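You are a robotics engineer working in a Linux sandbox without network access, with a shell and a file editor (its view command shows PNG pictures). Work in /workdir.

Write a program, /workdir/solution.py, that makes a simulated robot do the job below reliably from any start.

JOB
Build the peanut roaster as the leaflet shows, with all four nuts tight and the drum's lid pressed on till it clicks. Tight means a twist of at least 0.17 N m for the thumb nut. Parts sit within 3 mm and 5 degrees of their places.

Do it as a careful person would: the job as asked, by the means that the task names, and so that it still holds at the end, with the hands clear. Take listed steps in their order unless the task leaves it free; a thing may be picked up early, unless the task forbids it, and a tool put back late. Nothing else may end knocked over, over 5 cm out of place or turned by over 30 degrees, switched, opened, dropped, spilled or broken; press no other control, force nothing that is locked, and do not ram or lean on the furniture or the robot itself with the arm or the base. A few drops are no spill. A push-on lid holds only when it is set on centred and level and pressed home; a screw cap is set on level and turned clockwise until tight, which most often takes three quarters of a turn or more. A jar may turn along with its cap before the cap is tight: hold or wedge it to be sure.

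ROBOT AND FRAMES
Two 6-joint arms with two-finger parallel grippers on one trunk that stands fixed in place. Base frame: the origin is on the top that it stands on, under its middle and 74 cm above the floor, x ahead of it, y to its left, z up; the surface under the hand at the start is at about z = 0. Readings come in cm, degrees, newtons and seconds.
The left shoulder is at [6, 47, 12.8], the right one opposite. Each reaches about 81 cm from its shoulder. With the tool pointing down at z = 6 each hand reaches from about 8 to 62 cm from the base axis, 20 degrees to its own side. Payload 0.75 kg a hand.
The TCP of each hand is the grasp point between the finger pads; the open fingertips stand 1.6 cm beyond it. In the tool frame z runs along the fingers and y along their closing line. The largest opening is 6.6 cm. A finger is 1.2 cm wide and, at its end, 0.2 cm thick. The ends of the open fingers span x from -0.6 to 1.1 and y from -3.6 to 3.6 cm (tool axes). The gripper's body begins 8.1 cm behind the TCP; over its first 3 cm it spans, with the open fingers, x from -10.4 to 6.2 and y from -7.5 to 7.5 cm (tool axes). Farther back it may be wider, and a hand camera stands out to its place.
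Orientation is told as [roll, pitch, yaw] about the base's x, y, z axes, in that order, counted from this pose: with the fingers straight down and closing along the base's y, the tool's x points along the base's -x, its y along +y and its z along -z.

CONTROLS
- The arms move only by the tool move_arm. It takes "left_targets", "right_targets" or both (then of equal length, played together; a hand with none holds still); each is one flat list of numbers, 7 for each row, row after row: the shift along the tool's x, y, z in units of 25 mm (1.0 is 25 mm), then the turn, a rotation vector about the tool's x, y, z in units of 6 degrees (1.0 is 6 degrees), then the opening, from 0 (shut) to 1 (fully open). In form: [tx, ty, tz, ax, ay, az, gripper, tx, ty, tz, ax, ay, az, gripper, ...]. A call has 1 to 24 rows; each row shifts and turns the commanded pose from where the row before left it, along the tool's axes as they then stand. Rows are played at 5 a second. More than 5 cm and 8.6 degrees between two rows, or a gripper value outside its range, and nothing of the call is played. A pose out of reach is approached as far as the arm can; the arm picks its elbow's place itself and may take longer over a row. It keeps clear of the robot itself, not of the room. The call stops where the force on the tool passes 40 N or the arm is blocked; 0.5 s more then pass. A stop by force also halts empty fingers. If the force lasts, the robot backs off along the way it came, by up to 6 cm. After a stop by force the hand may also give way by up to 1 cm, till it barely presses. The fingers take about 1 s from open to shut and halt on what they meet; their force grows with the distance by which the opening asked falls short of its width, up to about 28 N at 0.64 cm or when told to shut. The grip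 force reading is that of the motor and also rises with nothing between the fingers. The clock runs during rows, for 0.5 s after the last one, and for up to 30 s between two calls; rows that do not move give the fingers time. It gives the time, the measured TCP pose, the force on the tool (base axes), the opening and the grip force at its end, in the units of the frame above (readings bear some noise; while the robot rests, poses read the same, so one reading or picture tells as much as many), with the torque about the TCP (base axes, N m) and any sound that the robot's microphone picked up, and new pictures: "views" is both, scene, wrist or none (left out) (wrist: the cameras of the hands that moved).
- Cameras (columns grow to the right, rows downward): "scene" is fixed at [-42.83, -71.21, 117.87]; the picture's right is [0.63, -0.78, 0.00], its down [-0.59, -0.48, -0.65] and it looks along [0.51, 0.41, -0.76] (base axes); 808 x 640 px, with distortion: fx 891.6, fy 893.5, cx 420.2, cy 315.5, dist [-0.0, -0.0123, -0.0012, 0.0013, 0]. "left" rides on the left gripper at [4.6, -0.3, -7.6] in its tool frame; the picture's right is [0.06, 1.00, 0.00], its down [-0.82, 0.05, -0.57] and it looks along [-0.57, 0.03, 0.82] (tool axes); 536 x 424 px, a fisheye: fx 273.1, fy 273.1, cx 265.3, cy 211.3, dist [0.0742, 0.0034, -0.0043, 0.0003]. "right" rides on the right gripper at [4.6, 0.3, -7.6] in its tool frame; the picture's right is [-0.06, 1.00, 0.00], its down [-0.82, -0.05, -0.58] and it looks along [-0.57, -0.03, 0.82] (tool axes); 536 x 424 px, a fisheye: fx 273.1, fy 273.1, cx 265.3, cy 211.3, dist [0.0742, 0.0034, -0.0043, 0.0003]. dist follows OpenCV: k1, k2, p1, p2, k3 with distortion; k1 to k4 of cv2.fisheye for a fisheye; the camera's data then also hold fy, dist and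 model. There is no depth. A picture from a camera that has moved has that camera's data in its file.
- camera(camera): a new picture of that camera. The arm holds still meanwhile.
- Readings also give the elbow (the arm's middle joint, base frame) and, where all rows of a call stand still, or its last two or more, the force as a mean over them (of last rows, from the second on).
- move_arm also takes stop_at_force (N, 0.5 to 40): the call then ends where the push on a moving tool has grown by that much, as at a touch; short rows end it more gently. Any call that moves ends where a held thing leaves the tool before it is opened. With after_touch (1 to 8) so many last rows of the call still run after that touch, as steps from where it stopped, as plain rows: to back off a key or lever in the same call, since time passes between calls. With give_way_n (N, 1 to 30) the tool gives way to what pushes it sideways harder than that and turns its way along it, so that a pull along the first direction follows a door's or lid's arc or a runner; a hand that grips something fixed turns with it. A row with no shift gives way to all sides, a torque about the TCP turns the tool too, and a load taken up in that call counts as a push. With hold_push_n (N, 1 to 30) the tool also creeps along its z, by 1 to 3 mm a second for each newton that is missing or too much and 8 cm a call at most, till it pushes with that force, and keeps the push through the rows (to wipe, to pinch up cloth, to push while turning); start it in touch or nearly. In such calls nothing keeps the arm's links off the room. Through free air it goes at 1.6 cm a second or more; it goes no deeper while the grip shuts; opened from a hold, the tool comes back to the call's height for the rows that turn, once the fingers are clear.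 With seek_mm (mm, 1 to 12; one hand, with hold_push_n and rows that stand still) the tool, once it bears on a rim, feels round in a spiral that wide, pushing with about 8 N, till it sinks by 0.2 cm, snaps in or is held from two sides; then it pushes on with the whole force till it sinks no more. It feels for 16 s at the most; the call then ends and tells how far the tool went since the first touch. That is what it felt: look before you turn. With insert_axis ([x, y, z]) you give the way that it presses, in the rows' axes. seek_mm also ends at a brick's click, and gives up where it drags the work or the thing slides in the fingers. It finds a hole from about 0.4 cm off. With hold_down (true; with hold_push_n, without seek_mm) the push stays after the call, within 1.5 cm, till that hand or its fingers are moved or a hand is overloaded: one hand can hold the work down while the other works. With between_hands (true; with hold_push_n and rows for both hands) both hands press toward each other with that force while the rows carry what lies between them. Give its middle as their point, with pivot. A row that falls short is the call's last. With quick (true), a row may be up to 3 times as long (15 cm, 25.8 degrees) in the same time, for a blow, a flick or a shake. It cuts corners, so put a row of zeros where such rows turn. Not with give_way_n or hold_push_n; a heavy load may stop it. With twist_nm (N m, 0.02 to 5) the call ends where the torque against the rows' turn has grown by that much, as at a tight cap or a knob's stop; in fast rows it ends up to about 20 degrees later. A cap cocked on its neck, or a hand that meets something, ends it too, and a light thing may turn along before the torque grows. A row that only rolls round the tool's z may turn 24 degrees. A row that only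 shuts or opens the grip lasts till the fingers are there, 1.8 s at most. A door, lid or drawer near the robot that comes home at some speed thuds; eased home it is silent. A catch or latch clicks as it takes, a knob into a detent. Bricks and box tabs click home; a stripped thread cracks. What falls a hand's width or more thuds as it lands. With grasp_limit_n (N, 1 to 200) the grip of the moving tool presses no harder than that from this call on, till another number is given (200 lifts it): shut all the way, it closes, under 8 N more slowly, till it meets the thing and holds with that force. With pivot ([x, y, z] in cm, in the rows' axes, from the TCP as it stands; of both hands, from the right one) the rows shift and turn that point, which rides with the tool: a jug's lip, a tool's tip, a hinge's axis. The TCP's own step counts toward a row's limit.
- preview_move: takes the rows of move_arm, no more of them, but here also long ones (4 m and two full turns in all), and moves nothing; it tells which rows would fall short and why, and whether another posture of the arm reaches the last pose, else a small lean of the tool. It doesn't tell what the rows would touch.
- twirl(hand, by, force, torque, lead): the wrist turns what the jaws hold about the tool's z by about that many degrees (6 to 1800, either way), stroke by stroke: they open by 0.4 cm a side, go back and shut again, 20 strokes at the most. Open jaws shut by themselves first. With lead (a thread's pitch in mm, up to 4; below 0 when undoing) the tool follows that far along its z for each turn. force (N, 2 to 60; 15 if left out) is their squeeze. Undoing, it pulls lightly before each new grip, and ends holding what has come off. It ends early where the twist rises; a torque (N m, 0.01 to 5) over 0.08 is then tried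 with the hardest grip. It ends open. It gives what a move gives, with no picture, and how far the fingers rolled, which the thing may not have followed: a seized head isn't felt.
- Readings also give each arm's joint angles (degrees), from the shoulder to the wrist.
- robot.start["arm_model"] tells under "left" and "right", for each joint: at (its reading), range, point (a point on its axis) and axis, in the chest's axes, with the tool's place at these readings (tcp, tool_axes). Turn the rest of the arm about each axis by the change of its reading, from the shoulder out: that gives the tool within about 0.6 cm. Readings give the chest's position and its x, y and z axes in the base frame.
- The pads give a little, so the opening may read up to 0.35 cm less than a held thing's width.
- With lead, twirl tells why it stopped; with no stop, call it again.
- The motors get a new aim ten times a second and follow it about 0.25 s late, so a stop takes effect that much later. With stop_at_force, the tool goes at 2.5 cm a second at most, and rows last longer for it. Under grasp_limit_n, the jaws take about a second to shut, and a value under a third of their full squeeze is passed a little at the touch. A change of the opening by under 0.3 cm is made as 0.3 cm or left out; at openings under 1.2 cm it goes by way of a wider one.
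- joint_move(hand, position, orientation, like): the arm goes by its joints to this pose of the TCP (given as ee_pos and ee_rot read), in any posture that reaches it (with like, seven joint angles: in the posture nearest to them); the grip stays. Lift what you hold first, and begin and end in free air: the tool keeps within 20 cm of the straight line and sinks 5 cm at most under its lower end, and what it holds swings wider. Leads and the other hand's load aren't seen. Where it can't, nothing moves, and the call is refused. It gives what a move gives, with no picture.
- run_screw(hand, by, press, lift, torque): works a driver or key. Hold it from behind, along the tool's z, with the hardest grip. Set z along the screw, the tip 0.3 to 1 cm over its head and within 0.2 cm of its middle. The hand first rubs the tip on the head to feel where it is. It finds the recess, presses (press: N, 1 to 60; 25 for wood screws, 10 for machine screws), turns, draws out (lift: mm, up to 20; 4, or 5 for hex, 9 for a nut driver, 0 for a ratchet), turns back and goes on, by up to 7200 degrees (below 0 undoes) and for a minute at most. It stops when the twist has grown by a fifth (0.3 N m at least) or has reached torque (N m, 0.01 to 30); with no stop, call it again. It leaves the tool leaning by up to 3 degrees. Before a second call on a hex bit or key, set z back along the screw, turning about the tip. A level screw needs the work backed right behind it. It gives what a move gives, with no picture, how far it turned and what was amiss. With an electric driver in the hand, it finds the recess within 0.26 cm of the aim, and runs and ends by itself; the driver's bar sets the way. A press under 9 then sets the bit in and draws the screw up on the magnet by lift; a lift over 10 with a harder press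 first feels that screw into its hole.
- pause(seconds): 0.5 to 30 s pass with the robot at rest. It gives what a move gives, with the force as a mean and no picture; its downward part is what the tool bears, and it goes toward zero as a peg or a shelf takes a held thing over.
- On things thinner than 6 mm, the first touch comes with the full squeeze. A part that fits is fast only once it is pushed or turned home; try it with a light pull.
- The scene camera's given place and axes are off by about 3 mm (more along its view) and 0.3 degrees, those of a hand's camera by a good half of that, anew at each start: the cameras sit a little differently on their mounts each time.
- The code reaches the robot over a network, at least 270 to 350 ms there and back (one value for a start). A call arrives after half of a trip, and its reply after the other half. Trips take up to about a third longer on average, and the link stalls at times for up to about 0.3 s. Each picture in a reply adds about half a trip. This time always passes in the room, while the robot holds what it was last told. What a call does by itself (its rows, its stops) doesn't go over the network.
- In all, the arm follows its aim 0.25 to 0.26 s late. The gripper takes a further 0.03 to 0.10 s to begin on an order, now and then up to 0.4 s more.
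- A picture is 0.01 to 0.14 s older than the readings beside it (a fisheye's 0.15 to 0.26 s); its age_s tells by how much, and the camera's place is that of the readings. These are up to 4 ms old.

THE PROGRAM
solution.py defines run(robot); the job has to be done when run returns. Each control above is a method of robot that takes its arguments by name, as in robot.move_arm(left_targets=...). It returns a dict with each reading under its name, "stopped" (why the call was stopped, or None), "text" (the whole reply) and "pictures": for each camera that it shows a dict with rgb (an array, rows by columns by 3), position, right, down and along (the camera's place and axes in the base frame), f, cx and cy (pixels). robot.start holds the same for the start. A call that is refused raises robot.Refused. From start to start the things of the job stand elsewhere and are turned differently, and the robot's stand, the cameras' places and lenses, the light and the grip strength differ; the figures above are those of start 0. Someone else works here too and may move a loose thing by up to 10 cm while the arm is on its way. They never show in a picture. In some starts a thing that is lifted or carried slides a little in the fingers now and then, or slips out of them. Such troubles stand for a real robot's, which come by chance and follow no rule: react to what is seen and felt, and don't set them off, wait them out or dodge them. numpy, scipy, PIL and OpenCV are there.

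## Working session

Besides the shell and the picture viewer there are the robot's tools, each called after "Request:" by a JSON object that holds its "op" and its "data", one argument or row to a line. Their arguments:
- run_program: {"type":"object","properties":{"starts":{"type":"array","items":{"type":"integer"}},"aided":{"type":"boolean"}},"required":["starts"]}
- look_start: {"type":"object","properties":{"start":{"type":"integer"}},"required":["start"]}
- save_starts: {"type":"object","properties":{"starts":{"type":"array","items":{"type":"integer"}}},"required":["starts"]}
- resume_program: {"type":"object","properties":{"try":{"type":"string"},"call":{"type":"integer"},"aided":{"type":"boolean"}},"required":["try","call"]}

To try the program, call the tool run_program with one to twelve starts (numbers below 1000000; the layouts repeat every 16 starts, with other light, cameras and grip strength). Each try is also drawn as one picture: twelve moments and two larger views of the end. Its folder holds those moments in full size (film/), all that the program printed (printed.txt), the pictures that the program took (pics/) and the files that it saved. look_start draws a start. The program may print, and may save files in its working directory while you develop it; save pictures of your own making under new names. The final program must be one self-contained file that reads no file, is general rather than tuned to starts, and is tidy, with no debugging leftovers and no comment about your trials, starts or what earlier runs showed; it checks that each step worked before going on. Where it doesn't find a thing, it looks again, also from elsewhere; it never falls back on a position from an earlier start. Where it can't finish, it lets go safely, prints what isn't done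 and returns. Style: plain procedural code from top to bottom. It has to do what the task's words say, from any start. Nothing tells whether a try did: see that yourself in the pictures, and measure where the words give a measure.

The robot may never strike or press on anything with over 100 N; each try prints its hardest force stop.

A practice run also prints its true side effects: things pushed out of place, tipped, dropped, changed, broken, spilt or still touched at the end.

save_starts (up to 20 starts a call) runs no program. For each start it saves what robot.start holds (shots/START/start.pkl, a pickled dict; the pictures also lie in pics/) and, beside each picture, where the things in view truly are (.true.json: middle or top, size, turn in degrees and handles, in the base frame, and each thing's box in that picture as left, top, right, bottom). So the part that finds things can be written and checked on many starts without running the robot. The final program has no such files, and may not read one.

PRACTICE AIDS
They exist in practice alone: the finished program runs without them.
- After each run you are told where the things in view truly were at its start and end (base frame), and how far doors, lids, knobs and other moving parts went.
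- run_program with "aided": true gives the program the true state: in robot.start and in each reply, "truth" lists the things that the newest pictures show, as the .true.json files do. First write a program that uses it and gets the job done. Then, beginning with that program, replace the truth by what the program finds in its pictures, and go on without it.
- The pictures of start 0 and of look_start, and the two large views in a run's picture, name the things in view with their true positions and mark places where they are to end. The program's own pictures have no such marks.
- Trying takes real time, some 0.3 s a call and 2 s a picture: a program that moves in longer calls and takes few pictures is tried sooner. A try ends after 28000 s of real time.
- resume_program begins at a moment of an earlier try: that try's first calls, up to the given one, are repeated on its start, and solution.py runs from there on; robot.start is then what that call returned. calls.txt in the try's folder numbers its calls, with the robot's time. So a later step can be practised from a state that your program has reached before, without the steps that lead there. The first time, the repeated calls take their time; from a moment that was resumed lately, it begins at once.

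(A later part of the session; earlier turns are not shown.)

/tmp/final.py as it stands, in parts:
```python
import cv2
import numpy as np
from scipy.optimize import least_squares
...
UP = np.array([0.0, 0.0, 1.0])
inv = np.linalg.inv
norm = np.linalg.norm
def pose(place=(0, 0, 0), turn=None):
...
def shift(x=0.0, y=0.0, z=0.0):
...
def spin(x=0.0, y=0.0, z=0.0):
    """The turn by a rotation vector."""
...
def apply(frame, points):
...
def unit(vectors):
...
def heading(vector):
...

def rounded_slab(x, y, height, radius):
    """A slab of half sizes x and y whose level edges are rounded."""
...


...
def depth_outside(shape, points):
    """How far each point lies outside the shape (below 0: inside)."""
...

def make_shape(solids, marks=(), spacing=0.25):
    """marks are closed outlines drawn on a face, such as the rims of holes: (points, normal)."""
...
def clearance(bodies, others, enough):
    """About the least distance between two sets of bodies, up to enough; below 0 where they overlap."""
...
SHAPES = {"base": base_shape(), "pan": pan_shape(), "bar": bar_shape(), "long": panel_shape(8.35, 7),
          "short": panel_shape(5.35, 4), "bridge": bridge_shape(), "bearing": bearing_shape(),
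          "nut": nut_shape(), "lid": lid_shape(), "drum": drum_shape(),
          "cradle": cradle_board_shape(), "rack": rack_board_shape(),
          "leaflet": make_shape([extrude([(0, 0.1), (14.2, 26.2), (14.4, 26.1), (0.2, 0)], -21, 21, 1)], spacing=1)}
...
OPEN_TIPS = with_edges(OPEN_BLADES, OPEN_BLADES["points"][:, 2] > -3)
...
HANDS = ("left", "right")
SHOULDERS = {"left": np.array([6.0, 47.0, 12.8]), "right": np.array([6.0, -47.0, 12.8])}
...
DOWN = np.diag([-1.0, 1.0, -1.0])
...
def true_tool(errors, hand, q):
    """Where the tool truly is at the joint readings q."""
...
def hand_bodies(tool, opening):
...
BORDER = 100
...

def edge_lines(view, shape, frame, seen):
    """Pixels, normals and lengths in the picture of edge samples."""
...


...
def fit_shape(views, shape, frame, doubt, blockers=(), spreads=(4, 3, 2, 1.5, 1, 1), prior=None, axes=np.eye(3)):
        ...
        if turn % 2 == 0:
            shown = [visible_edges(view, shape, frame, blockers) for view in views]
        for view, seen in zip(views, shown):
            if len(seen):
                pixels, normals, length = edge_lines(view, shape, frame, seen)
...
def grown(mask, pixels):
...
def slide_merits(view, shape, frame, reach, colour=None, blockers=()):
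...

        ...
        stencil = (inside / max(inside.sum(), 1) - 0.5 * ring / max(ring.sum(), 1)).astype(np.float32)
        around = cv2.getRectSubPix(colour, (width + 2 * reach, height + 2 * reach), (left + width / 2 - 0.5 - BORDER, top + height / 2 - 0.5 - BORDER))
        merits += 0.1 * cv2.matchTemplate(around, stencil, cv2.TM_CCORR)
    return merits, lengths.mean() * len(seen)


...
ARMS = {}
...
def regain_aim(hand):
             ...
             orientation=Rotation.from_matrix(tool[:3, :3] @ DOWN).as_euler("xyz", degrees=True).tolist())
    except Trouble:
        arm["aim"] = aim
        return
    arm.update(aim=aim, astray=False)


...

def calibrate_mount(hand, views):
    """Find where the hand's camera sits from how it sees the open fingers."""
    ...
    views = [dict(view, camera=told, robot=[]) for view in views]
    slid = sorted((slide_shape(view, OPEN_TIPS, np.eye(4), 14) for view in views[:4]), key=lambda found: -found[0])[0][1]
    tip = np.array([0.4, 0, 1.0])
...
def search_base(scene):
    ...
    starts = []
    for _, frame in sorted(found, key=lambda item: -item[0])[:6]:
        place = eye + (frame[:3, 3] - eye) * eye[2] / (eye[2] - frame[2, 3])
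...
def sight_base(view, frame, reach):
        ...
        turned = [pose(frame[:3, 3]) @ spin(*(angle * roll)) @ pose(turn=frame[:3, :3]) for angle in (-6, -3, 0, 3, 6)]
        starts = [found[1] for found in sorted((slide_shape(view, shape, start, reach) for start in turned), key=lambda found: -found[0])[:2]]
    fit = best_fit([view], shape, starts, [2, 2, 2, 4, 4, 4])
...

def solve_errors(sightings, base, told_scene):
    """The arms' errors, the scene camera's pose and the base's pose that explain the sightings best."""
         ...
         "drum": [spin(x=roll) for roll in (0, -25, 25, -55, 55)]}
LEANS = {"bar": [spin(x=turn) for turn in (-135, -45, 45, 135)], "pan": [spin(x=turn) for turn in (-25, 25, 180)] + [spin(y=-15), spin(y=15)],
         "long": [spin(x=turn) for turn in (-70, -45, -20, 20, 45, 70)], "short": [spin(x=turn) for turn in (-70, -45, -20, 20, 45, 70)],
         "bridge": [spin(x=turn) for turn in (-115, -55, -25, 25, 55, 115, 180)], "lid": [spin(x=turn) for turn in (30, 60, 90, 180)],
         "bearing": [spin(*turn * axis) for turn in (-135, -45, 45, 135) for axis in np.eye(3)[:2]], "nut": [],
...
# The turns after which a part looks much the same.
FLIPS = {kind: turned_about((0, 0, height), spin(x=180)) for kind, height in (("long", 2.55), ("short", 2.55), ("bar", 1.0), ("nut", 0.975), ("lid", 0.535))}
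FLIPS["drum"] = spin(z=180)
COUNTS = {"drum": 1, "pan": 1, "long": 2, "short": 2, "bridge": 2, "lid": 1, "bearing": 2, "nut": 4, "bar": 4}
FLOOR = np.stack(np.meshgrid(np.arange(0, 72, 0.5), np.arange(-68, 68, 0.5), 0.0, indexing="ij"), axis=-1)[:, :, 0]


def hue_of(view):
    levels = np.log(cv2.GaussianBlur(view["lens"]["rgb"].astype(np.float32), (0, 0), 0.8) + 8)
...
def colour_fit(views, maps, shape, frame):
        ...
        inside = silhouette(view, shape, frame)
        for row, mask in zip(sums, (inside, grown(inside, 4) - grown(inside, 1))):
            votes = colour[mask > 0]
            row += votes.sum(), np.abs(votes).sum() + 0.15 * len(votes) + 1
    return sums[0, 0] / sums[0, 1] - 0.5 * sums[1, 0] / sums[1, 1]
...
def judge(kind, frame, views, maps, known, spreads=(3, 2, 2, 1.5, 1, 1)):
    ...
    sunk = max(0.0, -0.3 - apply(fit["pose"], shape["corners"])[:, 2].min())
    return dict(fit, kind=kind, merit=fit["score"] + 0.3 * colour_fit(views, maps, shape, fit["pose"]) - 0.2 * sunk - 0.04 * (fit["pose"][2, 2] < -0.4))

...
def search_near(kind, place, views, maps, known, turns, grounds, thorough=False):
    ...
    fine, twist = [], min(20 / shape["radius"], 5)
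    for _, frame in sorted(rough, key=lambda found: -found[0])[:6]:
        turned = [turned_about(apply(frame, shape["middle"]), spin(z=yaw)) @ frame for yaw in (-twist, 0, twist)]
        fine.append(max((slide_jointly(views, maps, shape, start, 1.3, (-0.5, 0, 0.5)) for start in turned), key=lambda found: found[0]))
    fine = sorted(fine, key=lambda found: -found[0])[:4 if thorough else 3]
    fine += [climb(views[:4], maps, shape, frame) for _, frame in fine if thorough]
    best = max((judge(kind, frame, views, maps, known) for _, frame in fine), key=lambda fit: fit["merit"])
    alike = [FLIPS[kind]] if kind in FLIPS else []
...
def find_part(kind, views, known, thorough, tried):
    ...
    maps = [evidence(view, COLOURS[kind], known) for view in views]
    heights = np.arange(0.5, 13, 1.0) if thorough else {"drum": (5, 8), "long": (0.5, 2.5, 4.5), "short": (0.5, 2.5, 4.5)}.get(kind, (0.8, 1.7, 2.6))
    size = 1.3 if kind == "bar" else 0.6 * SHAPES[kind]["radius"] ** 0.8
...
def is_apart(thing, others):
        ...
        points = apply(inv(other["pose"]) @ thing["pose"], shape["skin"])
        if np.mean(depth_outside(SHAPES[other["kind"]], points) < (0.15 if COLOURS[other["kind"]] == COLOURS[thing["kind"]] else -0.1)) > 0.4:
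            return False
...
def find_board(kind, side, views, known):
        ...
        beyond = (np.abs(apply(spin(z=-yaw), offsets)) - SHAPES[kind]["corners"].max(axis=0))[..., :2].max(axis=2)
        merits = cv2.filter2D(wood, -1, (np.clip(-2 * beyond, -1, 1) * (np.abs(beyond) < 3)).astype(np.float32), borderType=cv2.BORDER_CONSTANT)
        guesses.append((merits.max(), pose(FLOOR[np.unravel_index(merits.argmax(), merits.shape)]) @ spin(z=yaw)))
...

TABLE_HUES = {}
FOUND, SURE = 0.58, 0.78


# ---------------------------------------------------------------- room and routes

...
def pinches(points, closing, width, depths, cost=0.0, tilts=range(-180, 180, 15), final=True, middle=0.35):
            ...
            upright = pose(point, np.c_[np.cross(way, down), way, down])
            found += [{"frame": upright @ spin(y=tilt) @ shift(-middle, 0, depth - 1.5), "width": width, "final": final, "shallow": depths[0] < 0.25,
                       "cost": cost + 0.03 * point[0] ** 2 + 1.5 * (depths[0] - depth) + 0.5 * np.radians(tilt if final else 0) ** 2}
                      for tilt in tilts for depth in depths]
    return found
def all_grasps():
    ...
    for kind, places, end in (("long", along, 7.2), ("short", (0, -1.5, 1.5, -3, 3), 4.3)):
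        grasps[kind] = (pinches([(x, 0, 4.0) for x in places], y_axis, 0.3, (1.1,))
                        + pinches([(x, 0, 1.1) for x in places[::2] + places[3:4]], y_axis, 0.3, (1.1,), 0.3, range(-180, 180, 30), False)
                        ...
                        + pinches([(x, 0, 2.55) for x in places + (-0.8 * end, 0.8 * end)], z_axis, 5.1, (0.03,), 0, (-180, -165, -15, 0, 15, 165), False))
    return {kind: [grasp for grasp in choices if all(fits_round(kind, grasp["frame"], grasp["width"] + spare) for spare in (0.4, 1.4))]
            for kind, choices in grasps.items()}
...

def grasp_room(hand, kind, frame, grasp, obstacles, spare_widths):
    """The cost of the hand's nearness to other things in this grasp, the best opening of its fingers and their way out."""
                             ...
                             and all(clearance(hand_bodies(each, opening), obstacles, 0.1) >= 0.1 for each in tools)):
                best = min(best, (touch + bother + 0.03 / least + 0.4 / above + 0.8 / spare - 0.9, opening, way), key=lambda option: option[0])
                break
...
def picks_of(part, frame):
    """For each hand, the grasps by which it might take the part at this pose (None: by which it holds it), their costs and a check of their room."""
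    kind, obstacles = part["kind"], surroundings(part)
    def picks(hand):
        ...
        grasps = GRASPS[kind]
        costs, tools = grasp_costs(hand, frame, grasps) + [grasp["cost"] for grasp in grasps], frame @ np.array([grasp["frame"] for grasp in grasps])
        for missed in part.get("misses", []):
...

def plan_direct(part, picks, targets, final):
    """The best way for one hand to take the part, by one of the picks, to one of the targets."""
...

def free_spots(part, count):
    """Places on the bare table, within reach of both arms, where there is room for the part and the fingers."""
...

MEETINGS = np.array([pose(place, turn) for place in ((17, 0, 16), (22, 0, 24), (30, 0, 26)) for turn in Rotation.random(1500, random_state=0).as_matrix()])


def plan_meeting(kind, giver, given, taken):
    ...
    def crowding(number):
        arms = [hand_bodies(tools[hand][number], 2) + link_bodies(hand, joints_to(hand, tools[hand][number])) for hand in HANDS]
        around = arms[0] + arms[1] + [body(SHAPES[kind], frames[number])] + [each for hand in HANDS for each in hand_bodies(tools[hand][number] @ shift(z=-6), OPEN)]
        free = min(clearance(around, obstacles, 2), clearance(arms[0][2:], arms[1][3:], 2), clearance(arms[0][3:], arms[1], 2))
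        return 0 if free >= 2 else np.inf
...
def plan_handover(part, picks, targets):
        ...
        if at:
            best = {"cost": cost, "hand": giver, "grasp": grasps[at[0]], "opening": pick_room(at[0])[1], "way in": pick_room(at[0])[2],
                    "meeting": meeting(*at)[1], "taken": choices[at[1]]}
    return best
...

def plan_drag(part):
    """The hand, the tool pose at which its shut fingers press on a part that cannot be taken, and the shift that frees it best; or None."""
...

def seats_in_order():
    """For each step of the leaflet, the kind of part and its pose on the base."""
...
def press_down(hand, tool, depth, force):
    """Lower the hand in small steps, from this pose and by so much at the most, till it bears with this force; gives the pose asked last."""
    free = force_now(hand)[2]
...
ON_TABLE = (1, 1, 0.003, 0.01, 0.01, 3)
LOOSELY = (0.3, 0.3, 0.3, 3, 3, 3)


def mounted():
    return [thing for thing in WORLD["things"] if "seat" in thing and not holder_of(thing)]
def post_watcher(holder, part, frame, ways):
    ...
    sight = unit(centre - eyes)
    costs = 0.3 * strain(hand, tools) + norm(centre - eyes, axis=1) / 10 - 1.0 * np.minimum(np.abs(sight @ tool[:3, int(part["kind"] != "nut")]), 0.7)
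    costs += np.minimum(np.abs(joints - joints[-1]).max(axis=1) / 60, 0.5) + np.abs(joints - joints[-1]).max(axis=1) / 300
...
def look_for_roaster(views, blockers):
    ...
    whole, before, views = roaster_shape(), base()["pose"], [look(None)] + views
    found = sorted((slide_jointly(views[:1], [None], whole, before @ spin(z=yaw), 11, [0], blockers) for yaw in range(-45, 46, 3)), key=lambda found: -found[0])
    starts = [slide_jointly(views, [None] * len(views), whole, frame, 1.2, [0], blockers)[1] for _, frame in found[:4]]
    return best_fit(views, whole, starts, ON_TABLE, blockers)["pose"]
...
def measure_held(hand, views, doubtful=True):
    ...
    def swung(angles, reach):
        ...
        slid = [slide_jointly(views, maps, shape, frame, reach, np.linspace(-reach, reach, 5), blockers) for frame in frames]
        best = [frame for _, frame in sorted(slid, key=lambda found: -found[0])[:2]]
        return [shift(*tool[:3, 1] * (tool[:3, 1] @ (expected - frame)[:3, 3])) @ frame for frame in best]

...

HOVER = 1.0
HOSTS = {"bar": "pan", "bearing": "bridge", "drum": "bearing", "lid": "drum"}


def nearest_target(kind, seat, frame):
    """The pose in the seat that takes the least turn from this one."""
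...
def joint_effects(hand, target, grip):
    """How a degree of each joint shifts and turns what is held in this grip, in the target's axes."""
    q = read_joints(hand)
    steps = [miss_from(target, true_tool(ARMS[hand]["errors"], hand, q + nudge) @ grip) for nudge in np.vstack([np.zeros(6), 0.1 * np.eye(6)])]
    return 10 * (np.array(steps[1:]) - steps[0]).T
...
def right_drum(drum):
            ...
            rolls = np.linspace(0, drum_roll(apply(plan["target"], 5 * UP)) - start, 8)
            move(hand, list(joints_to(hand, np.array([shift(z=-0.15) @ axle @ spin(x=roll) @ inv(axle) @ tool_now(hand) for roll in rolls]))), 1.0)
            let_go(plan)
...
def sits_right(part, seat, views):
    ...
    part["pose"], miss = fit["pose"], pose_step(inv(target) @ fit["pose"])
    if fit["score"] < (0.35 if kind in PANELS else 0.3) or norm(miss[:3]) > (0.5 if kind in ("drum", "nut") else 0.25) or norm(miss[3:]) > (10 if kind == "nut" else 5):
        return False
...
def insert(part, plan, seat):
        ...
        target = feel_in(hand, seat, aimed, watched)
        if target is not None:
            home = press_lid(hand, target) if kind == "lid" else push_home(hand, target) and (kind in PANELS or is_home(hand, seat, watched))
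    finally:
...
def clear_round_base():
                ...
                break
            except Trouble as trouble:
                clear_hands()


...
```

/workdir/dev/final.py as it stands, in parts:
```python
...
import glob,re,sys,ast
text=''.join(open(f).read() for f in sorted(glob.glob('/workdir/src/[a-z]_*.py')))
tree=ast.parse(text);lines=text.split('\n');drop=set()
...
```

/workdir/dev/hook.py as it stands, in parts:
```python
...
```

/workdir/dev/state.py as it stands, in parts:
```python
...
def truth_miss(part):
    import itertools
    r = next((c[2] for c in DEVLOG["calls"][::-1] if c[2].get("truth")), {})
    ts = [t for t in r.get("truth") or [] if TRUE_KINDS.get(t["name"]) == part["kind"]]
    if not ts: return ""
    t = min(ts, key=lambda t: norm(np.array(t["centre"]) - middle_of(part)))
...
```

```bash
cd /workdir; cat > /tmp/e6.py <<'E'
exec(open('/workdir/dev/sub.py').read())
import re,os
def path(f): return '/workdir/src/'+[x for x in os.listdir('/workdir/src') if x[0]==f][0]
def rename(f,func,old,new):
    s=open(path(f)).read();a=s.index('def '+func+'(');m=re.search(r'\n\n\n',s[a:]);b=a+m.start() if m else len(s)
    body=s[a:b];parts=re.split(r'("""[\s\S]*?"""|"[^"\n]*")',body)
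    body=''.join(p if p.startswith('"') else re.sub(r'(?<![\w.])'+old+r'\b(?!\()',new,p) for p in parts)
    open(path(f),'w').write(s[:a]+body+s[b:])
rename('a','rounded_slab','rise','lift');rename('a','make_shape','rise','depth');rename('a','make_shape','offset','first')
rename('d','edge_lines','run','course');rename('e','connect','mount','told');rename('e','call','line','said')
rename('f','solve_errors','base','start');rename('f','calibrate','base','frame');rename('h','grasp_room','rise','height')
sub('a','import cv2\n','''"""Builds the peanut roaster: pan, grate bars, panels, bridges, thumb nuts, bearings, drum and lid.

Both hands first look over the table. Models of the parts are fitted to these pictures, which also calibrates the arms.
Each part is then picked up, measured in the fingers, felt into its seat while the other hand watches, and checked there.
After a mishap the part is looked for anew and the step is tried again.
"""
import cv2
''')
sub('d','''        around = cv2.getRectSubPix(colour, (width + 2 * reach, height + 2 * reach), (left + width / 2 - 0.5 - BORDER, top + height / 2 - 0.5 - BORDER))
''','''        centre = left + width / 2 - 0.5 - BORDER, top + height / 2 - 0.5 - BORDER
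        around = cv2.getRectSubPix(colour, (width + 2 * reach, height + 2 * reach), centre)
''')
sub('f','''def calibrate_mount(''','''def best_poses(found, count):
    """The poses of the best so many pairs of a merit and a pose."""
    return [frame for _, frame in sorted(found, key=lambda pair: -pair[0])[:count]]


def calibrate_mount(''')
sub('f','''sorted((slide_shape(view, OPEN_TIPS, np.eye(4), 14) for view in views[:4]), key=lambda found: -found[0])[0][1]''','''best_poses([slide_shape(view, OPEN_TIPS, np.eye(4), 14) for view in views[:4]], 1)[0]''')
sub('f','''for _, frame in sorted(found, key=lambda item: -item[0])[:6]:''','''for frame in best_poses(found, 6):''')
sub('f','''[found[1] for found in sorted((slide_shape(view, shape, start, reach) for start in turned), key=lambda found: -found[0])[:2]]''','''best_poses([slide_shape(view, shape, start, reach) for start in turned], 2)''')
sub('g','''    for _, frame in sorted(rough, key=lambda found: -found[0])[:6]:''','''    for frame in best_poses(rough, 6):''')
sub('g','''    fine = sorted(fine, key=lambda found: -found[0])[:4 if thorough else 3]
    fine += [climb(views[:4], maps, shape, frame) for _, frame in fine if thorough]
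    best = max((judge(kind, frame, views, maps, known) for _, frame in fine)''','''    starts = best_poses(fine, 4 if thorough else 3)
    starts += [climb(views[:4], maps, shape, frame)[1] for frame in starts if thorough]
    best = max((judge(kind, frame, views, maps, known) for frame in starts)''')
sub('i','''        best = [frame for _, frame in sorted(slid, key=lambda found: -found[0])[:2]]
''','')
sub('i','''@ frame for frame in best]''','''@ frame for frame in best_poses(slid, 2)]''')
sub('i','''    found = sorted((slide_jointly(views[:1], [None], whole, before @ spin(z=yaw), 11, [0], blockers) for yaw in range(-45, 46, 3)), key=lambda found: -found[0])''','''    found = [slide_jointly(views[:1], [None], whole, before @ spin(z=yaw), 11, [0], blockers) for yaw in range(-45, 46, 3)]''')
sub('i','for _, frame in found[:4]]','for frame in best_poses(found, 4)]')
sub('g','''(-135, -45, 45, 135)], "pan": [spin(x=turn)''','''(-135, -45, 45, 135)],
         "pan": [spin(x=turn)''')
sub('g','''45, 70)], "short": [''','''45, 70)],
         "short": [''')
sub('g','''spin(x=180)) for kind, height in''','''spin(x=180))
         for kind, height in''')
sub('g','''    return dict(fit, kind=kind, merit=fit["score"] + 0.3 * colour_fit(views, maps, shape, fit["pose"]) - 0.2 * sunk - 0.04 * (fit["pose"][2, 2] < -0.4))''',
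'''    oddness = 0.2 * sunk + 0.04 * (fit["pose"][2, 2] < -0.4)
    return dict(fit, kind=kind, merit=fit["score"] + 0.3 * colour_fit(views, maps, shape, fit["pose"]) - oddness)''')
sub('g','''    heights = np.arange(0.5, 13, 1.0) if thorough else {"drum": (5, 8), "long": (0.5, 2.5, 4.5), "short": (0.5, 2.5, 4.5)}.get(kind, (0.8, 1.7, 2.6))''',
'''    heights = np.arange(0.5, 13, 1.0) if thorough else (5, 8) if kind == "drum" else (0.5, 2.5, 4.5) if kind in PANELS else (0.8, 1.7, 2.6)''')
sub('g','''        if np.mean(depth_outside(SHAPES[other["kind"]], points) < (0.15 if COLOURS[other["kind"]] == COLOURS[thing["kind"]] else -0.1)) > 0.4:''',
'''        margin = 0.15 if COLOURS[other["kind"]] == COLOURS[thing["kind"]] else -0.1
        if np.mean(depth_outside(SHAPES[other["kind"]], points) < margin) > 0.4:''')
sub('g','''        merits = cv2.filter2D(wood, -1, (np.clip(-2 * beyond, -1, 1) * (np.abs(beyond) < 3)).astype(np.float32), borderType=cv2.BORDER_CONSTANT)''',
'''        stencil = (np.clip(-2 * beyond, -1, 1) * (np.abs(beyond) < 3)).astype(np.float32)
        merits = cv2.filter2D(wood, -1, stencil, borderType=cv2.BORDER_CONSTANT)''')
sub('g','''        for row, mask in zip(sums, (inside, grown(inside, 4) - grown(inside, 1))):
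            votes = colour[mask > 0]
            row += votes''','''        for row, mask in enumerate((inside, grown(inside, 4) - grown(inside, 1))):
            votes = colour[mask > 0]
            sums[row] += votes''')
sub('g','''


TABLE_HUES = {}
FOUND, SURE = 0.58, 0.78''','')
sub('g','''axis=-1)[:, :, 0]
''','''axis=-1)[:, :, 0]
FOUND, SURE = 0.58, 0.78
TABLE_HUES = {}
''')
sub('h','''"final": final, "shallow": depths[0] < 0.25,
''','''"final": final,
                       "shallow": depths[0] < 0.25,
''')
s=open(path('h')).read()
a=s.index('        grasps[kind] = (pinches');b=s.index('    return {kind: [grasp for grasp in choices')
s=s[:a]+'''        other_edges = [(x, 0, 1.1) for x in places[::2] + places[3:4]] + [(x, 0, z) for x in (-end, end) for z in (1.1, 4.0)]
        middles = [(x, 0, 2.55) for x in places + (-0.8 * end, 0.8 * end)]
        grasps[kind] = (pinches([(x, 0, 4.0) for x in places], y_axis, 0.3, (1.1,))
                        + pinches(other_edges, y_axis, 0.3, (1.1,), 0.3, range(-180, 180, 30), False)
                        + pinches(middles, z_axis, 5.1, (0.03,), 0, (-180, -165, -15, 0, 15, 165), False))
'''+s[b:]
a=s.index('def plan_direct');b=s.index('def free_spots')
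s=s[:a]+'''def pick_plan(cost, hand, grasp, room):
    return {"cost": cost, "hand": hand, "grasp": grasp, "opening": room[1], "way in": room[2]}


def plan_direct(part, picks, targets, final):
    """The best way for one hand to take the part, by one of the picks, to one of the targets."""
    best = {"cost": np.inf}
    for hand, (grasps, pick_costs, pick_room) in picks.items():
        if not np.isfinite(pick_costs).any():
            continue
        own_turns = [spin(z=-heading(grasp["frame"][:3, 1]) * (part["kind"] in ROUND)) for grasp in grasps]
        turned = [dict(grasp, frame=turn @ grasp["frame"]) for grasp, turn in zip(grasps, own_turns)]
        costs, place_room = places_of(hand, part, turned, targets, final)

        def crowding(t, g):
            return pick_room(g)[0] + (place_room(t, g)[0] if pick_room(g)[0] < np.inf else 0)

        cost, at = cheapest(costs + pick_costs, crowding, best["cost"], 0.15)
        if at:
            best = {**pick_plan(cost, hand, grasps[at[1]], pick_room(at[1])), "target": targets[at[0]] @ own_turns[at[1]],
                    "number": at[0], "release": place_room(*at)[1], "way out": place_room(*at)[2], "final": final}
    return best


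'''+s[b:]
open(path('h'),'w').write(s)
sub('h','''            best = {"cost": cost, "hand": giver, "grasp": grasps[at[0]], "opening": pick_room(at[0])[1], "way in": pick_room(at[0])[2],
                    "meeting": meeting(*at)[1], "taken": choices[at[1]]}''','''            best = dict(pick_plan(cost, giver, grasps[at[0]], pick_room(at[0])), meeting=meeting(*at)[1], taken=choices[at[1]])''')
sub('h','''                best = min(best, (touch + bother + 0.03 / least + 0.4 / above + 0.8 / spare - 0.9, opening, way), key''','''                cost = touch + bother + 0.03 / least + 0.4 / above + 0.8 / spare - 0.9
                best = min(best, (cost, opening, way), key''')
sub('h','''    """For each hand, the grasps by which it might take the part at this pose (None: by which it holds it), their costs and a check of their room."""''',
'''    """For each hand, the grasps for the part at this pose (None: the one it is held by), their costs and a check of their room."""''')
sub('h','''        costs, tools = grasp_costs(hand, frame, grasps) + [grasp["cost"] for grasp in grasps], frame @ np.array([grasp["frame"] for grasp in grasps])''',
'''        costs = grasp_costs(hand, frame, grasps) + [grasp["cost"] for grasp in grasps]
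        tools = frame @ np.array([grasp["frame"] for grasp in grasps])''')
sub('h','''(30, 0, 26)) for turn in Rotation''','''(30, 0, 26))
                     for turn in Rotation''')
sub('h','''[body(SHAPES[kind], frames[number])] + [each''','''[body(SHAPES[kind], frames[number])]
        around += [each''')
s=open(path('h')).read()
a=s.index('def plan_drag');b=s.index('def seats_in_order')
s=s[:a]+'''def top_points(part):
    """Points on the part as it is seen from above, from its middle outward."""
    middle, steps = middle_of(part), np.arange(-4, 4.1, 0.4)
    columns = middle + np.stack(np.meshgrid(steps, steps, np.arange(5, -3, -0.1), indexing="ij"), axis=-1).reshape(-1, 80, 3)
    inside = (depth_outside(SHAPES[part["kind"]], apply(inv(part["pose"]), columns.reshape(-1, 3))) < 0).reshape(-1, 80)
    tops = [column[hits.argmax()] for column, hits in zip(columns, inside) if hits.any()]
    return sorted(tops, key=lambda top: norm((top - middle)[:2]))


def freeing_shifts(part):
    """The shifts by which a part can slide along the ground, those first after which it is best taken."""
    obstacles = surroundings(part)

    def room(aside):
        return clearance([body(SHAPES[part["kind"]], shift(*(aside + 0.25 * UP)) @ part["pose"])], obstacles, 0.05)

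    def cost(aside):
        return min(pick_cost(part, shift(*aside) @ part["pose"]), 20) + 0.3 * norm((middle_of(part) + aside - [16, 0, 0])[:2])

    shifts, least = [spin(z=way)[:3, 0] * distance for distance in (2.5, 5) for way in range(0, 360, 30)], room(0 * UP) - 0.03
    return sorted((aside for aside in shifts if all(room(share * aside) >= least for share in (0.25, 0.5, 0.75, 1))), key=cost)


def dragging_pose(hand, part, top, aside):
    """A tool pose in which the shut fingers press on this point of a part and can draw it aside, or None."""
    obstacles, across = surroundings(part), np.cross(unit((top - SHOULDERS[hand]) * [1, 1, 0]), UP)
    turns = [spin(*lean * across) @ spin(z=yaw) for lean in (0, 25) for yaw in range(0, 360, 30)]
    tools = np.array([shift(*top) @ turn @ pose(turn=DOWN) @ shift(-0.4, 0, -1.5) for turn in turns])

    def crowding(number):
        hands = [hand_bodies(shift(*(share * aside + 0.4 * UP)) @ tools[number], 0) for share in (0, 0.5, 1)]
        free = min(clearance(hands[0], [body_of(part)], 0.1), *(clearance(bodies, obstacles, 0.1) for bodies in hands))
        return 0 if free >= 0.1 else np.inf

    _, at = cheapest(sum(strain(hand, shift(*each) @ tools) for each in (0 * UP, LIFT * UP, aside)), crowding)
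    return tools[at] if at else None


def plan_drag(part):
    """The hand, the tool pose and the shift by which a part that cannot be taken is best drawn free; or None."""
    for aside, top, hand in itertools.product(freeing_shifts(part), top_points(part)[:120:3], HANDS):
        tool = dragging_pose(hand, part, top, aside)
        if tool is not None:
            return hand, tool, aside
    return None


'''+s[b:]
open(path('h'),'w').write(s)
sub('a','import cv2\n','import itertools\n\nimport cv2\n')
sub('i','''"""Lower the hand in small steps, from this pose and by so much at the most, till it bears with this force; gives the pose asked last."""''','''"""Lower the hand from this pose, by so much at the most, till it bears with this force; gives the pose asked last."""''')
sub('i','''/ 10 - 1.0 * np.minimum(np.abs(sight''','''/ 10
    costs -= np.minimum(np.abs(sight''')
sub('j','''    q = read_joints(hand)
    steps = [miss_from(target, true_tool(ARMS[hand]["errors"], hand, q + nudge) @ grip) for nudge in np.vstack([np.zeros(6), 0.1 * np.eye(6)])]''',
'''    nudged = read_joints(hand) + np.vstack([np.zeros(6), 0.1 * np.eye(6)])
    steps = [miss_from(target, true_tool(ARMS[hand]["errors"], hand, q) @ grip) for q in nudged]''')
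sub('k','''            move(hand, list(joints_to(hand, np.array([shift(z=-0.15) @ axle @ spin(x=roll) @ inv(axle) @ tool_now(hand) for roll in rolls]))), 1.0)''',
'''            tools = [shift(z=-0.15) @ axle @ spin(x=each) @ inv(axle) @ tool_now(hand) for each in rolls]
            move(hand, joints_to(hand, np.array(tools)), 1.0)''')
sub('k','''    if fit["score"] < (0.35 if kind in PANELS else 0.3) or norm(miss[:3]) > (0.5 if kind in ("drum", "nut") else 0.25) or norm(miss[3:]) > (10 if kind == "nut" else 5):''',
'''    farthest, most_turned = {"drum": (0.5, 5), "nut": (0.5, 10)}.get(kind, (0.25, 5))
    if fit["score"] < (0.35 if kind in PANELS else 0.3) or norm(miss[:3]) > farthest or norm(miss[3:]) > most_turned:''')
sub('k','''        if target is not None:
            home = press_lid(hand, target) if kind == "lid" else push_home(hand, target) and (kind in PANELS or is_home(hand, seat, watched))''',
'''        if target is not None and kind == "lid":
            home = press_lid(hand, target)
        elif target is not None:
            home = push_home(hand, target) and (kind in PANELS or is_home(hand, seat, watched))''')
sub('k','''            except Trouble as trouble:
                note("TROUBLE", trouble)
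                clear_hands()''','''            except Trouble:
                note("TROUBLE", "while clearing:", __import__("sys").exc_info()[1])
                clear_hands()''')
sub('i','''

HOVER = 1.0
HOSTS = {"bar": "pan", "bearing": "bridge", "drum": "bearing", "lid": "drum"}
''','')
sub('i','''LOOSELY = (0.3, 0.3, 0.3, 3, 3, 3)
''','''LOOSELY = (0.3, 0.3, 0.3, 3, 3, 3)
HOVER = 1.0
HOSTS = {"bar": "pan", "bearing": "bridge", "drum": "bearing", "lid": "drum"}
''')
sub('i','''for view in views]

    edge_on''','''for view in views]
    edge_on''')
E
python /tmp/e6.py; python dev/final.py /tmp/final.py; dev/mk.sh dev/x7.py; (python dev/mock.py 7 /workdir/dev/hook.py 2>&1 | tail -3; grep -c RESULT /tmp/mock/notes.txt); grep -n "def calibrate(" -A26 src/f_survey.py | grep -n frame; cat dev/mock.py | head -60
```

```text
unused globals []
2935 lines; longest 142 over 140: 1 []
3085 solution.py
eased [4.6 5.3] [ 0.1  -0.01  4.95 -0.01  3.75  0.  ]
swung [4.25 4.95] [ 0.17  0.13  4.6   0.01  3.74 -1.4 ]
real 99 cpu 125
18
7:79-    frame = pose([*found["pose"][:2, 3], 0]) @ spin(z=wrap(heading(found["pose"][:3, 0]) + 90, 180) - 90)
9:81-        near = [aim_view(view) for view in views if norm(view["camera"][:2, 3] - frame[:2, 3]) < 30] + [scene]
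10:82-        sightings = [sight_base(view, frame, reach) for view in near]
12:84-        errors, scene["camera"], frame = solve_errors(sightings, frame, told_scene)
24:96-    return frame
"""Runs solution.py on an ideal robot with stubbed vision, to catch slips in the code: mock.py <start with cached survey>"""
import sys,pickle,os,time,traceback,numpy as np
st=int(sys.argv[1]);os.makedirs('/tmp/mock',exist_ok=True);os.chdir('/tmp/mock')
if os.path.exists('notes.txt'): os.remove('notes.txt')
G={};exec(compile(open('/workdir/solution.py').read(),'solution.py','exec'),G);globals().update({k:v for k,v in G.items() if k[:2]!='__'})
start=pickle.load(open(f'/workdir/shots/{st}/start.pkl','rb'))
class Mock:
    class Refused(Exception): pass
    def __init__(s):
        s.start=start;s.T={h:read_tool(start,h) for h in HANDS};s.w={h:6.6 for h in HANDS};s.t=0
    def reply(s,dt):
        s.t+=dt;r=dict(start,time=s.t,stopped=None,text='chest axes',pictures={},truth=[])
        for h in HANDS:
            q=joints_for(h,s.T[h]);q=q+droop(h,q,ARMS[h]['way']);T=tool_at(h,q)
            r[h+'_ee_pos']=T[:3,3].tolist();r[h+'_ee_rot']=Rotation.from_matrix(T[:3,:3]@DOWN).as_euler('xyz',degrees=True).tolist();r[h+'_grip_width']=s.w[h]
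        f=sys._getframe()
        while f:
            if f.f_code.co_name=='press_lid' and f.f_locals.get('depth',0)>1: r['text']+='\nheard: snap'
            if f.f_code.co_name=='firm_stroke' and f.f_locals.get('roll',-99)>0:
                for h in HANDS: r[h+'_ft_torque']=[0,0,.4]
            f=f.f_back
        s.last=r;return r
    def move_arm(s,**k):
        for h in HANDS:
            if h+'_targets' in k:
                rows=np.array(k[h+'_targets']).reshape(-1,7);assert 1<=len(rows)<=24
                for row in rows:
                    d=row[:6]*ROW_UNITS
                    assert norm(d[:3])<=5 and (norm(d[3:])<=8.6 or (norm(d[:5])<1e-6 and abs(d[5])<=24)) and 0<=row[6]<=1,row
                    s.T[h]=s.T[h]@step_pose(d);w=row[6]*6.6
                    if w<0.1:
                        f=sys._getframe()
                        while f and 'grasp' not in f.f_locals: f=f.f_back
                        w=(ARMS[h]['held']['width'] if ARMS[h]['held'] else f.f_locals['grasp'].get('width',2.4) if f else 2.4)-0.05
                    s.w[h]=w
        return s.reply(len(rows)/5+.8)
    def joint_move(s,hand,position,orientation,like=None):
        s.T[hand]=pose(position,Rotation.from_euler('xyz',orientation,degrees=True).as_matrix()@DOWN);return s.reply(1)
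    def pause(s,seconds): return s.reply(seconds)
    def twirl(s,**k): return s.reply(10)
    def camera(s,camera):
        p=dict(start['pictures'][camera])
        if camera!='scene':
            C=read_tool(s.last,camera)@ARMS[camera]['told mount'];p.update(position=C[:3,3],right=C[:3,0],down=C[:3,1],along=C[:3,2])
        return {'pictures':{camera:p}}
real_fit=G['fit_shape']
def fake_fit(views,shape,frame,doubt,blockers=(),spreads=(1,),prior=None,axes=np.eye(3)):
    r=real_fit(views,shape,frame,doubt,blockers,(1,),prior,axes);return dict(r,pose=frame if prior is None else prior,score=0.75)
G['fit_shape']=fake_fit;G['slide_jointly']=lambda views,maps,shape,frame,*a,**k:(0.5,frame);G['colour_fit']=lambda *a:0.8
G['checkpoint']=lambda tag:None
if len(sys.argv)>2: exec(open(sys.argv[2]).read())
G['run'](Mock())
```

```bash
cd /workdir && ls && ls src dev && wc -l src/*.py && cat dev/mk.sh dev/x7.py && cat dev/replay.py
```

```text
__pycache__
cache
dev
pics
runs
shots
solution.py
src
start0
viz
dev:
att.py
build.sh
cache.py
calls.py
design.py
det.py
e1.py
e2.py
e3.py
e4.py
e5.py
elb.py
explib.py
final.py
hook.py
ins.py
k1.py
k2.py
k3.py
k4.py
k5.py
k6.py
lead.py
load.py
logwrap.py
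m_base.py
m_common.py
m_finger.py
m_parts.py
meas.py
mk.sh
mock.py
n.sh
off.py
plan.py
replay.py
res.py
state.py
sub.py
t.sh
tr.sh
tt.py
util.py
x1.py
x2.py
x3.py
x4.py
x5.py
x6.py
x7.py
x8.py
xlib.py

src:
a_geom.py
b_models.py
c_kin.py
d_see.py
e_move.py
f_survey.py
g_find.py
h_plan.py
i_act.py
j_fit.py
k_build.py
z_run.py
   246 src/a_geom.py
   110 src/b_models.py
    96 src/c_kin.py
   173 src/d_see.py
   188 src/e_move.py
    96 src/f_survey.py
   280 src/g_find.py
   504 src/h_plan.py
   603 src/i_act.py
   211 src/j_fit.py
   453 src/k_build.py
    14 src/z_run.py
  2974 total
#!/bin/sh
cd /workdir; dev/build.sh src/[a-y]_*.py dev/cache.py dev/state.py "$@" dev/logwrap.py


def run(robot):
    begin(robot)
    try:
        if len(mounted()) == 1:
            clear_round_base()
        for kind, seat in seats_in_order()[len(mounted()) - 1:]:
            mount(kind, seat)
            checkpoint(("done", kind))
    except Trouble as trouble:
        print("Stopped:", trouble)
    clear_hands()
"""load a run's views and a dump; all src loaded"""
import glob,pickle,os,sys
for _f in sorted(glob.glob('/workdir/src/[a-y]_*.py')): exec(open(_f).read())
exec(open('/workdir/dev/state.py').read())
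_t=open('/workdir/dev/load.py').read().split('\n',2)[2];exec(_t)
np.set_printoptions(suppress=True,linewidth=220,precision=2)
VERB=[1]
def note(*w):
    if VERB[0]: print(*[("%.2f"%x) if isinstance(x,float) else x for x in w])
class Run:
    def __init__(s,name):
        s.d=f'/workdir/runs/{name}';s.L=pickle.load(open(s.d+'/log.pkl','rb'));s.files={}
        fs={c:sorted(glob.glob(f'{s.d}/pics/*_{c}.png'),key=lambda f:int(os.path.basename(f).split('_')[0])) for c in ('left','right','scene')}
        first=s.L['start']
        if not fs['left']:
            first=pickle.load(open('/workdir/shots/%d/start.pkl'%(int(name.split('start')[1])%16),'rb'));fs={c:['']*9999 for c in fs}
        elif 'left' in first['pictures'] and first['time']<0.2:
            for c,p in first['pictures'].items(): p['rgb']=cv2.imread(fs[c].pop(0))[:,:,::-1].copy()
        else:
            first=pickle.load(open('/workdir/shots/%s/start.pkl'%name.split('start')[1],'rb'))
            for c in fs:
                k=sum(c in (r.get('pictures') or {}) for _,_,r in s.L['calls']);fs[c]=fs[c][len(fs[c])-k:]
        last=s.L['start'];s.replies={0:last}
        for i,(nm,kw,r) in enumerate(s.L['calls']):
            if 'time' in r: last=r
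            s.replies[i+1]=last
            for c,p in (r.get('pictures') or {}).items(): s.files[i+1]=(c,p,fs[c].pop(0),r)
        connect(Fake(first));DEVLOG['calls']=s.L['calls']
    def dump(s,n):
        w,arms,hues,r=pickle.load(open(f'{s.d}/dump_{n}.pkl','rb'))
        WORLD.update(w);TABLE_HUES.update(hues)
        for h in HANDS: ARMS[h].update(arms[h])
        ROBOT['reply']=s.replies[n]
    def at(s,n): ROBOT['reply']=s.replies[n]
    def view(s,n):
        c,p,f,r=s.files[n];p=dict(p,rgb=cv2.imread(f)[:,:,::-1].copy());s.at(n)
        return dict(view_from(None if c=='scene' else c,p),n=n,truth=r.get('truth'))
    def truth(s,n,word):
        for k in range(n,0,-1):
            t=[t for t in s.L['calls'][k-1][2].get('truth') or [] if word in t['name']]
            if t: return t
DEVLOG={'calls':[]}
def save(name,ims,cols=None):
    cols=cols or len(ims);ims=list(ims)+[np.zeros_like(ims[0])]*(-len(ims)%cols)
    cv2.imwrite(f'/workdir/viz/{name}.png',np.vstack([np.hstack(ims[i:i+cols]) for i in range(0,len(ims),cols)])[:,:,::-1])
def from_checkpoint(R,n):
    R.at(n);w,arms,hues,lens,tag=pickle.load(open(state_key(),'rb'));WORLD.update(w);TABLE_HUES.update(hues)
    for h in HANDS: ARMS[h].update(arms[h])
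```

```bash
cd /workdir && cat src/f_survey.py src/z_run.py
```

```text
# ---------------------------------------------------------------- finding the base and calibrating the arms

ARM_DOUBT = np.array([1, 0.7, 0.7, 3, 2, 3, 0.35, 0.35, 0.15, 0.3, 0.4, 0.3, 0.04, 0.04, 0.06, 0.2, 0.2, 0.2])
SCENE_DOUBT = np.array([0.3, 0.3, 0.6, 0.3, 0.3, 0.3])
SIGHTING_NOISE = np.array([0.03, 0.03, 0.04, 0.15, 0.15, 0.1])


def best_fit(views, shape, frames, doubt, blockers=(), **options):
    return max((fit_shape(views, shape, frame, doubt, blockers, **options) for frame in frames), key=lambda fit: fit["score"])


def best_poses(found, count):
    """The poses of the best so many pairs of a merit and a pose."""
    return [frame for _, frame in sorted(found, key=lambda pair: -pair[0])[:count]]


def calibrate_mount(hand, views):
    """Find where the hand's camera sits from how it sees the open fingers."""
    told = ARMS[hand]["told mount"]
    views = [dict(view, camera=told, robot=[]) for view in views]
    slid = best_poses([slide_shape(view, OPEN_TIPS, np.eye(4), 14) for view in views[:4]], 1)[0]
    tip = np.array([0.4, 0, 1.0])
    starts = [shift(*(apply(slid, tip) - tip + depth * unit(tip - told[:3, 3]))) for depth in (-0.3, 0, 0.3)]
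    fit = best_fit(views[::2], OPEN_TIPS, starts, [0.25] * 3 + [0.25] * 3, prior=np.eye(4))
    ARMS[hand]["mount"] = inv(fit["pose"]) @ told


def search_base(scene):
    """The base's likeliest pose on the table in front of the robot."""
    dark, eye = evidence(scene, "dark", []), scene["camera"][:3, 3]
    found = [slide_shape(scene, SHAPES["base"], shift(33, 0) @ spin(z=yaw), 90, 3 * dark) for yaw in range(-180, 0, 4)]
    starts = []
    for frame in best_poses(found, 6):
        place = eye + (frame[:3, 3] - eye) * eye[2] / (eye[2] - frame[2, 3])
        starts.append(slide_shape(scene, SHAPES["base"], pose(place) @ spin(z=heading(frame[:3, 0])), 8, dark)[1])
    return best_fit([scene], SHAPES["base"], starts, [2, 2, 0.3, 0.3, 0.3, 5])


def sight_base(view, frame, reach):
    """How the view shows the base, where it may be off by reach pixels."""
    shape, starts = SHAPES["base"], [frame]
    if reach:
        roll = view["camera"][:3, 2] * (1 if view["hand"] else 0)
        turned = [pose(frame[:3, 3]) @ spin(*(angle * roll)) @ pose(turn=frame[:3, :3]) for angle in (-6, -3, 0, 3, 6)]
        starts = best_poses([slide_shape(view, shape, start, reach) for start in turned], 2)
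    fit = best_fit([view], shape, starts, [2, 2, 2, 4, 4, 4])
    spread = inv(fit["information"] + 1e-2 * np.eye(6)) + np.diag(SIGHTING_NOISE ** 2)
    return dict(fit, view=view, seen=inv(view["camera"]) @ fit["pose"], weight=np.linalg.cholesky(inv(spread)).T)


def solve_errors(sightings, start, told_scene):
    """The arms' errors, the scene camera's pose and the base's pose that explain the sightings best."""
    def unpack(x):
        errors = {hand: arm_errors(hand, x[18 * i:18 * i + 18] * ARM_DOUBT) for i, hand in enumerate(HANDS)}
        return errors, told_scene @ step_pose(x[36:42] * SCENE_DOUBT), start @ shift(*x[42:44]) @ spin(z=x[44])

    def misses(x):
        errors, scene, frame = unpack(x)
        rows = []
        for sighting in sightings:
            hand = sighting["view"]["hand"]
            camera = true_tool(errors[hand], hand, sighting["view"]["postures"][hand][0]) @ ARMS[hand]["mount"] if hand else scene
            miss = sighting["weight"] @ pose_step(inv(camera @ sighting["seen"]) @ frame)
            rows.append(miss / (1 + miss @ miss / 25) ** 0.35)
        return np.concatenate(rows + [x[:42]])

    solution = least_squares(misses, np.zeros(45), max_nfev=15, ftol=1e-3)
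    return unpack(solution.x)


def calibrate(views, scene):
    """Find the base, and from its pictures how far the arms and cameras are from where they are read; gives its pose, or None."""
    for hand in HANDS:
        calibrate_mount(hand, [view for view in views if view["hand"] == hand])
    learn_table_colour([scene])
    found, told_scene = search_base(scene), scene["camera"]
    frame = pose([*found["pose"][:2, 3], 0]) @ spin(z=wrap(heading(found["pose"][:3, 0]) + 90, 180) - 90)
    for reach in (40, 0):
        near = [aim_view(view) for view in views if norm(view["camera"][:2, 3] - frame[:2, 3]) < 30] + [scene]
        sightings = [sight_base(view, frame, reach) for view in near]
        sightings = [sighting for sighting in sightings if sighting["length"] > 300]
        errors, scene["camera"], frame = solve_errors(sightings, frame, told_scene)
        for hand in HANDS:
            ARMS[hand]["errors"] = errors[hand]
    if len(sightings) < 5 or np.median([sighting["score"] for sighting in sightings]) < 0.3:
        for hand in HANDS:
            ARMS[hand]["errors"] = arm_errors(hand, np.zeros(18))
        return None
    WORLD["scene"] = scene["camera"]
    for view in views + [scene]:
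        aim_view(view)
    for hand in HANDS:
        learn_table_colour([view for view in views if view["hand"] == hand])
    return frame


def run(robot):
    connect(robot)
    steps = seats_in_order()
    try:
        survey()
        clear_round_base()
        while steps:
            mount(*steps[0])
            steps.pop(0)
    except Trouble as trouble:
        print("Stopped because %s. Not done: %s." % (trouble, ", ".join(kind for kind, _ in steps)))
    clear_hands()
```

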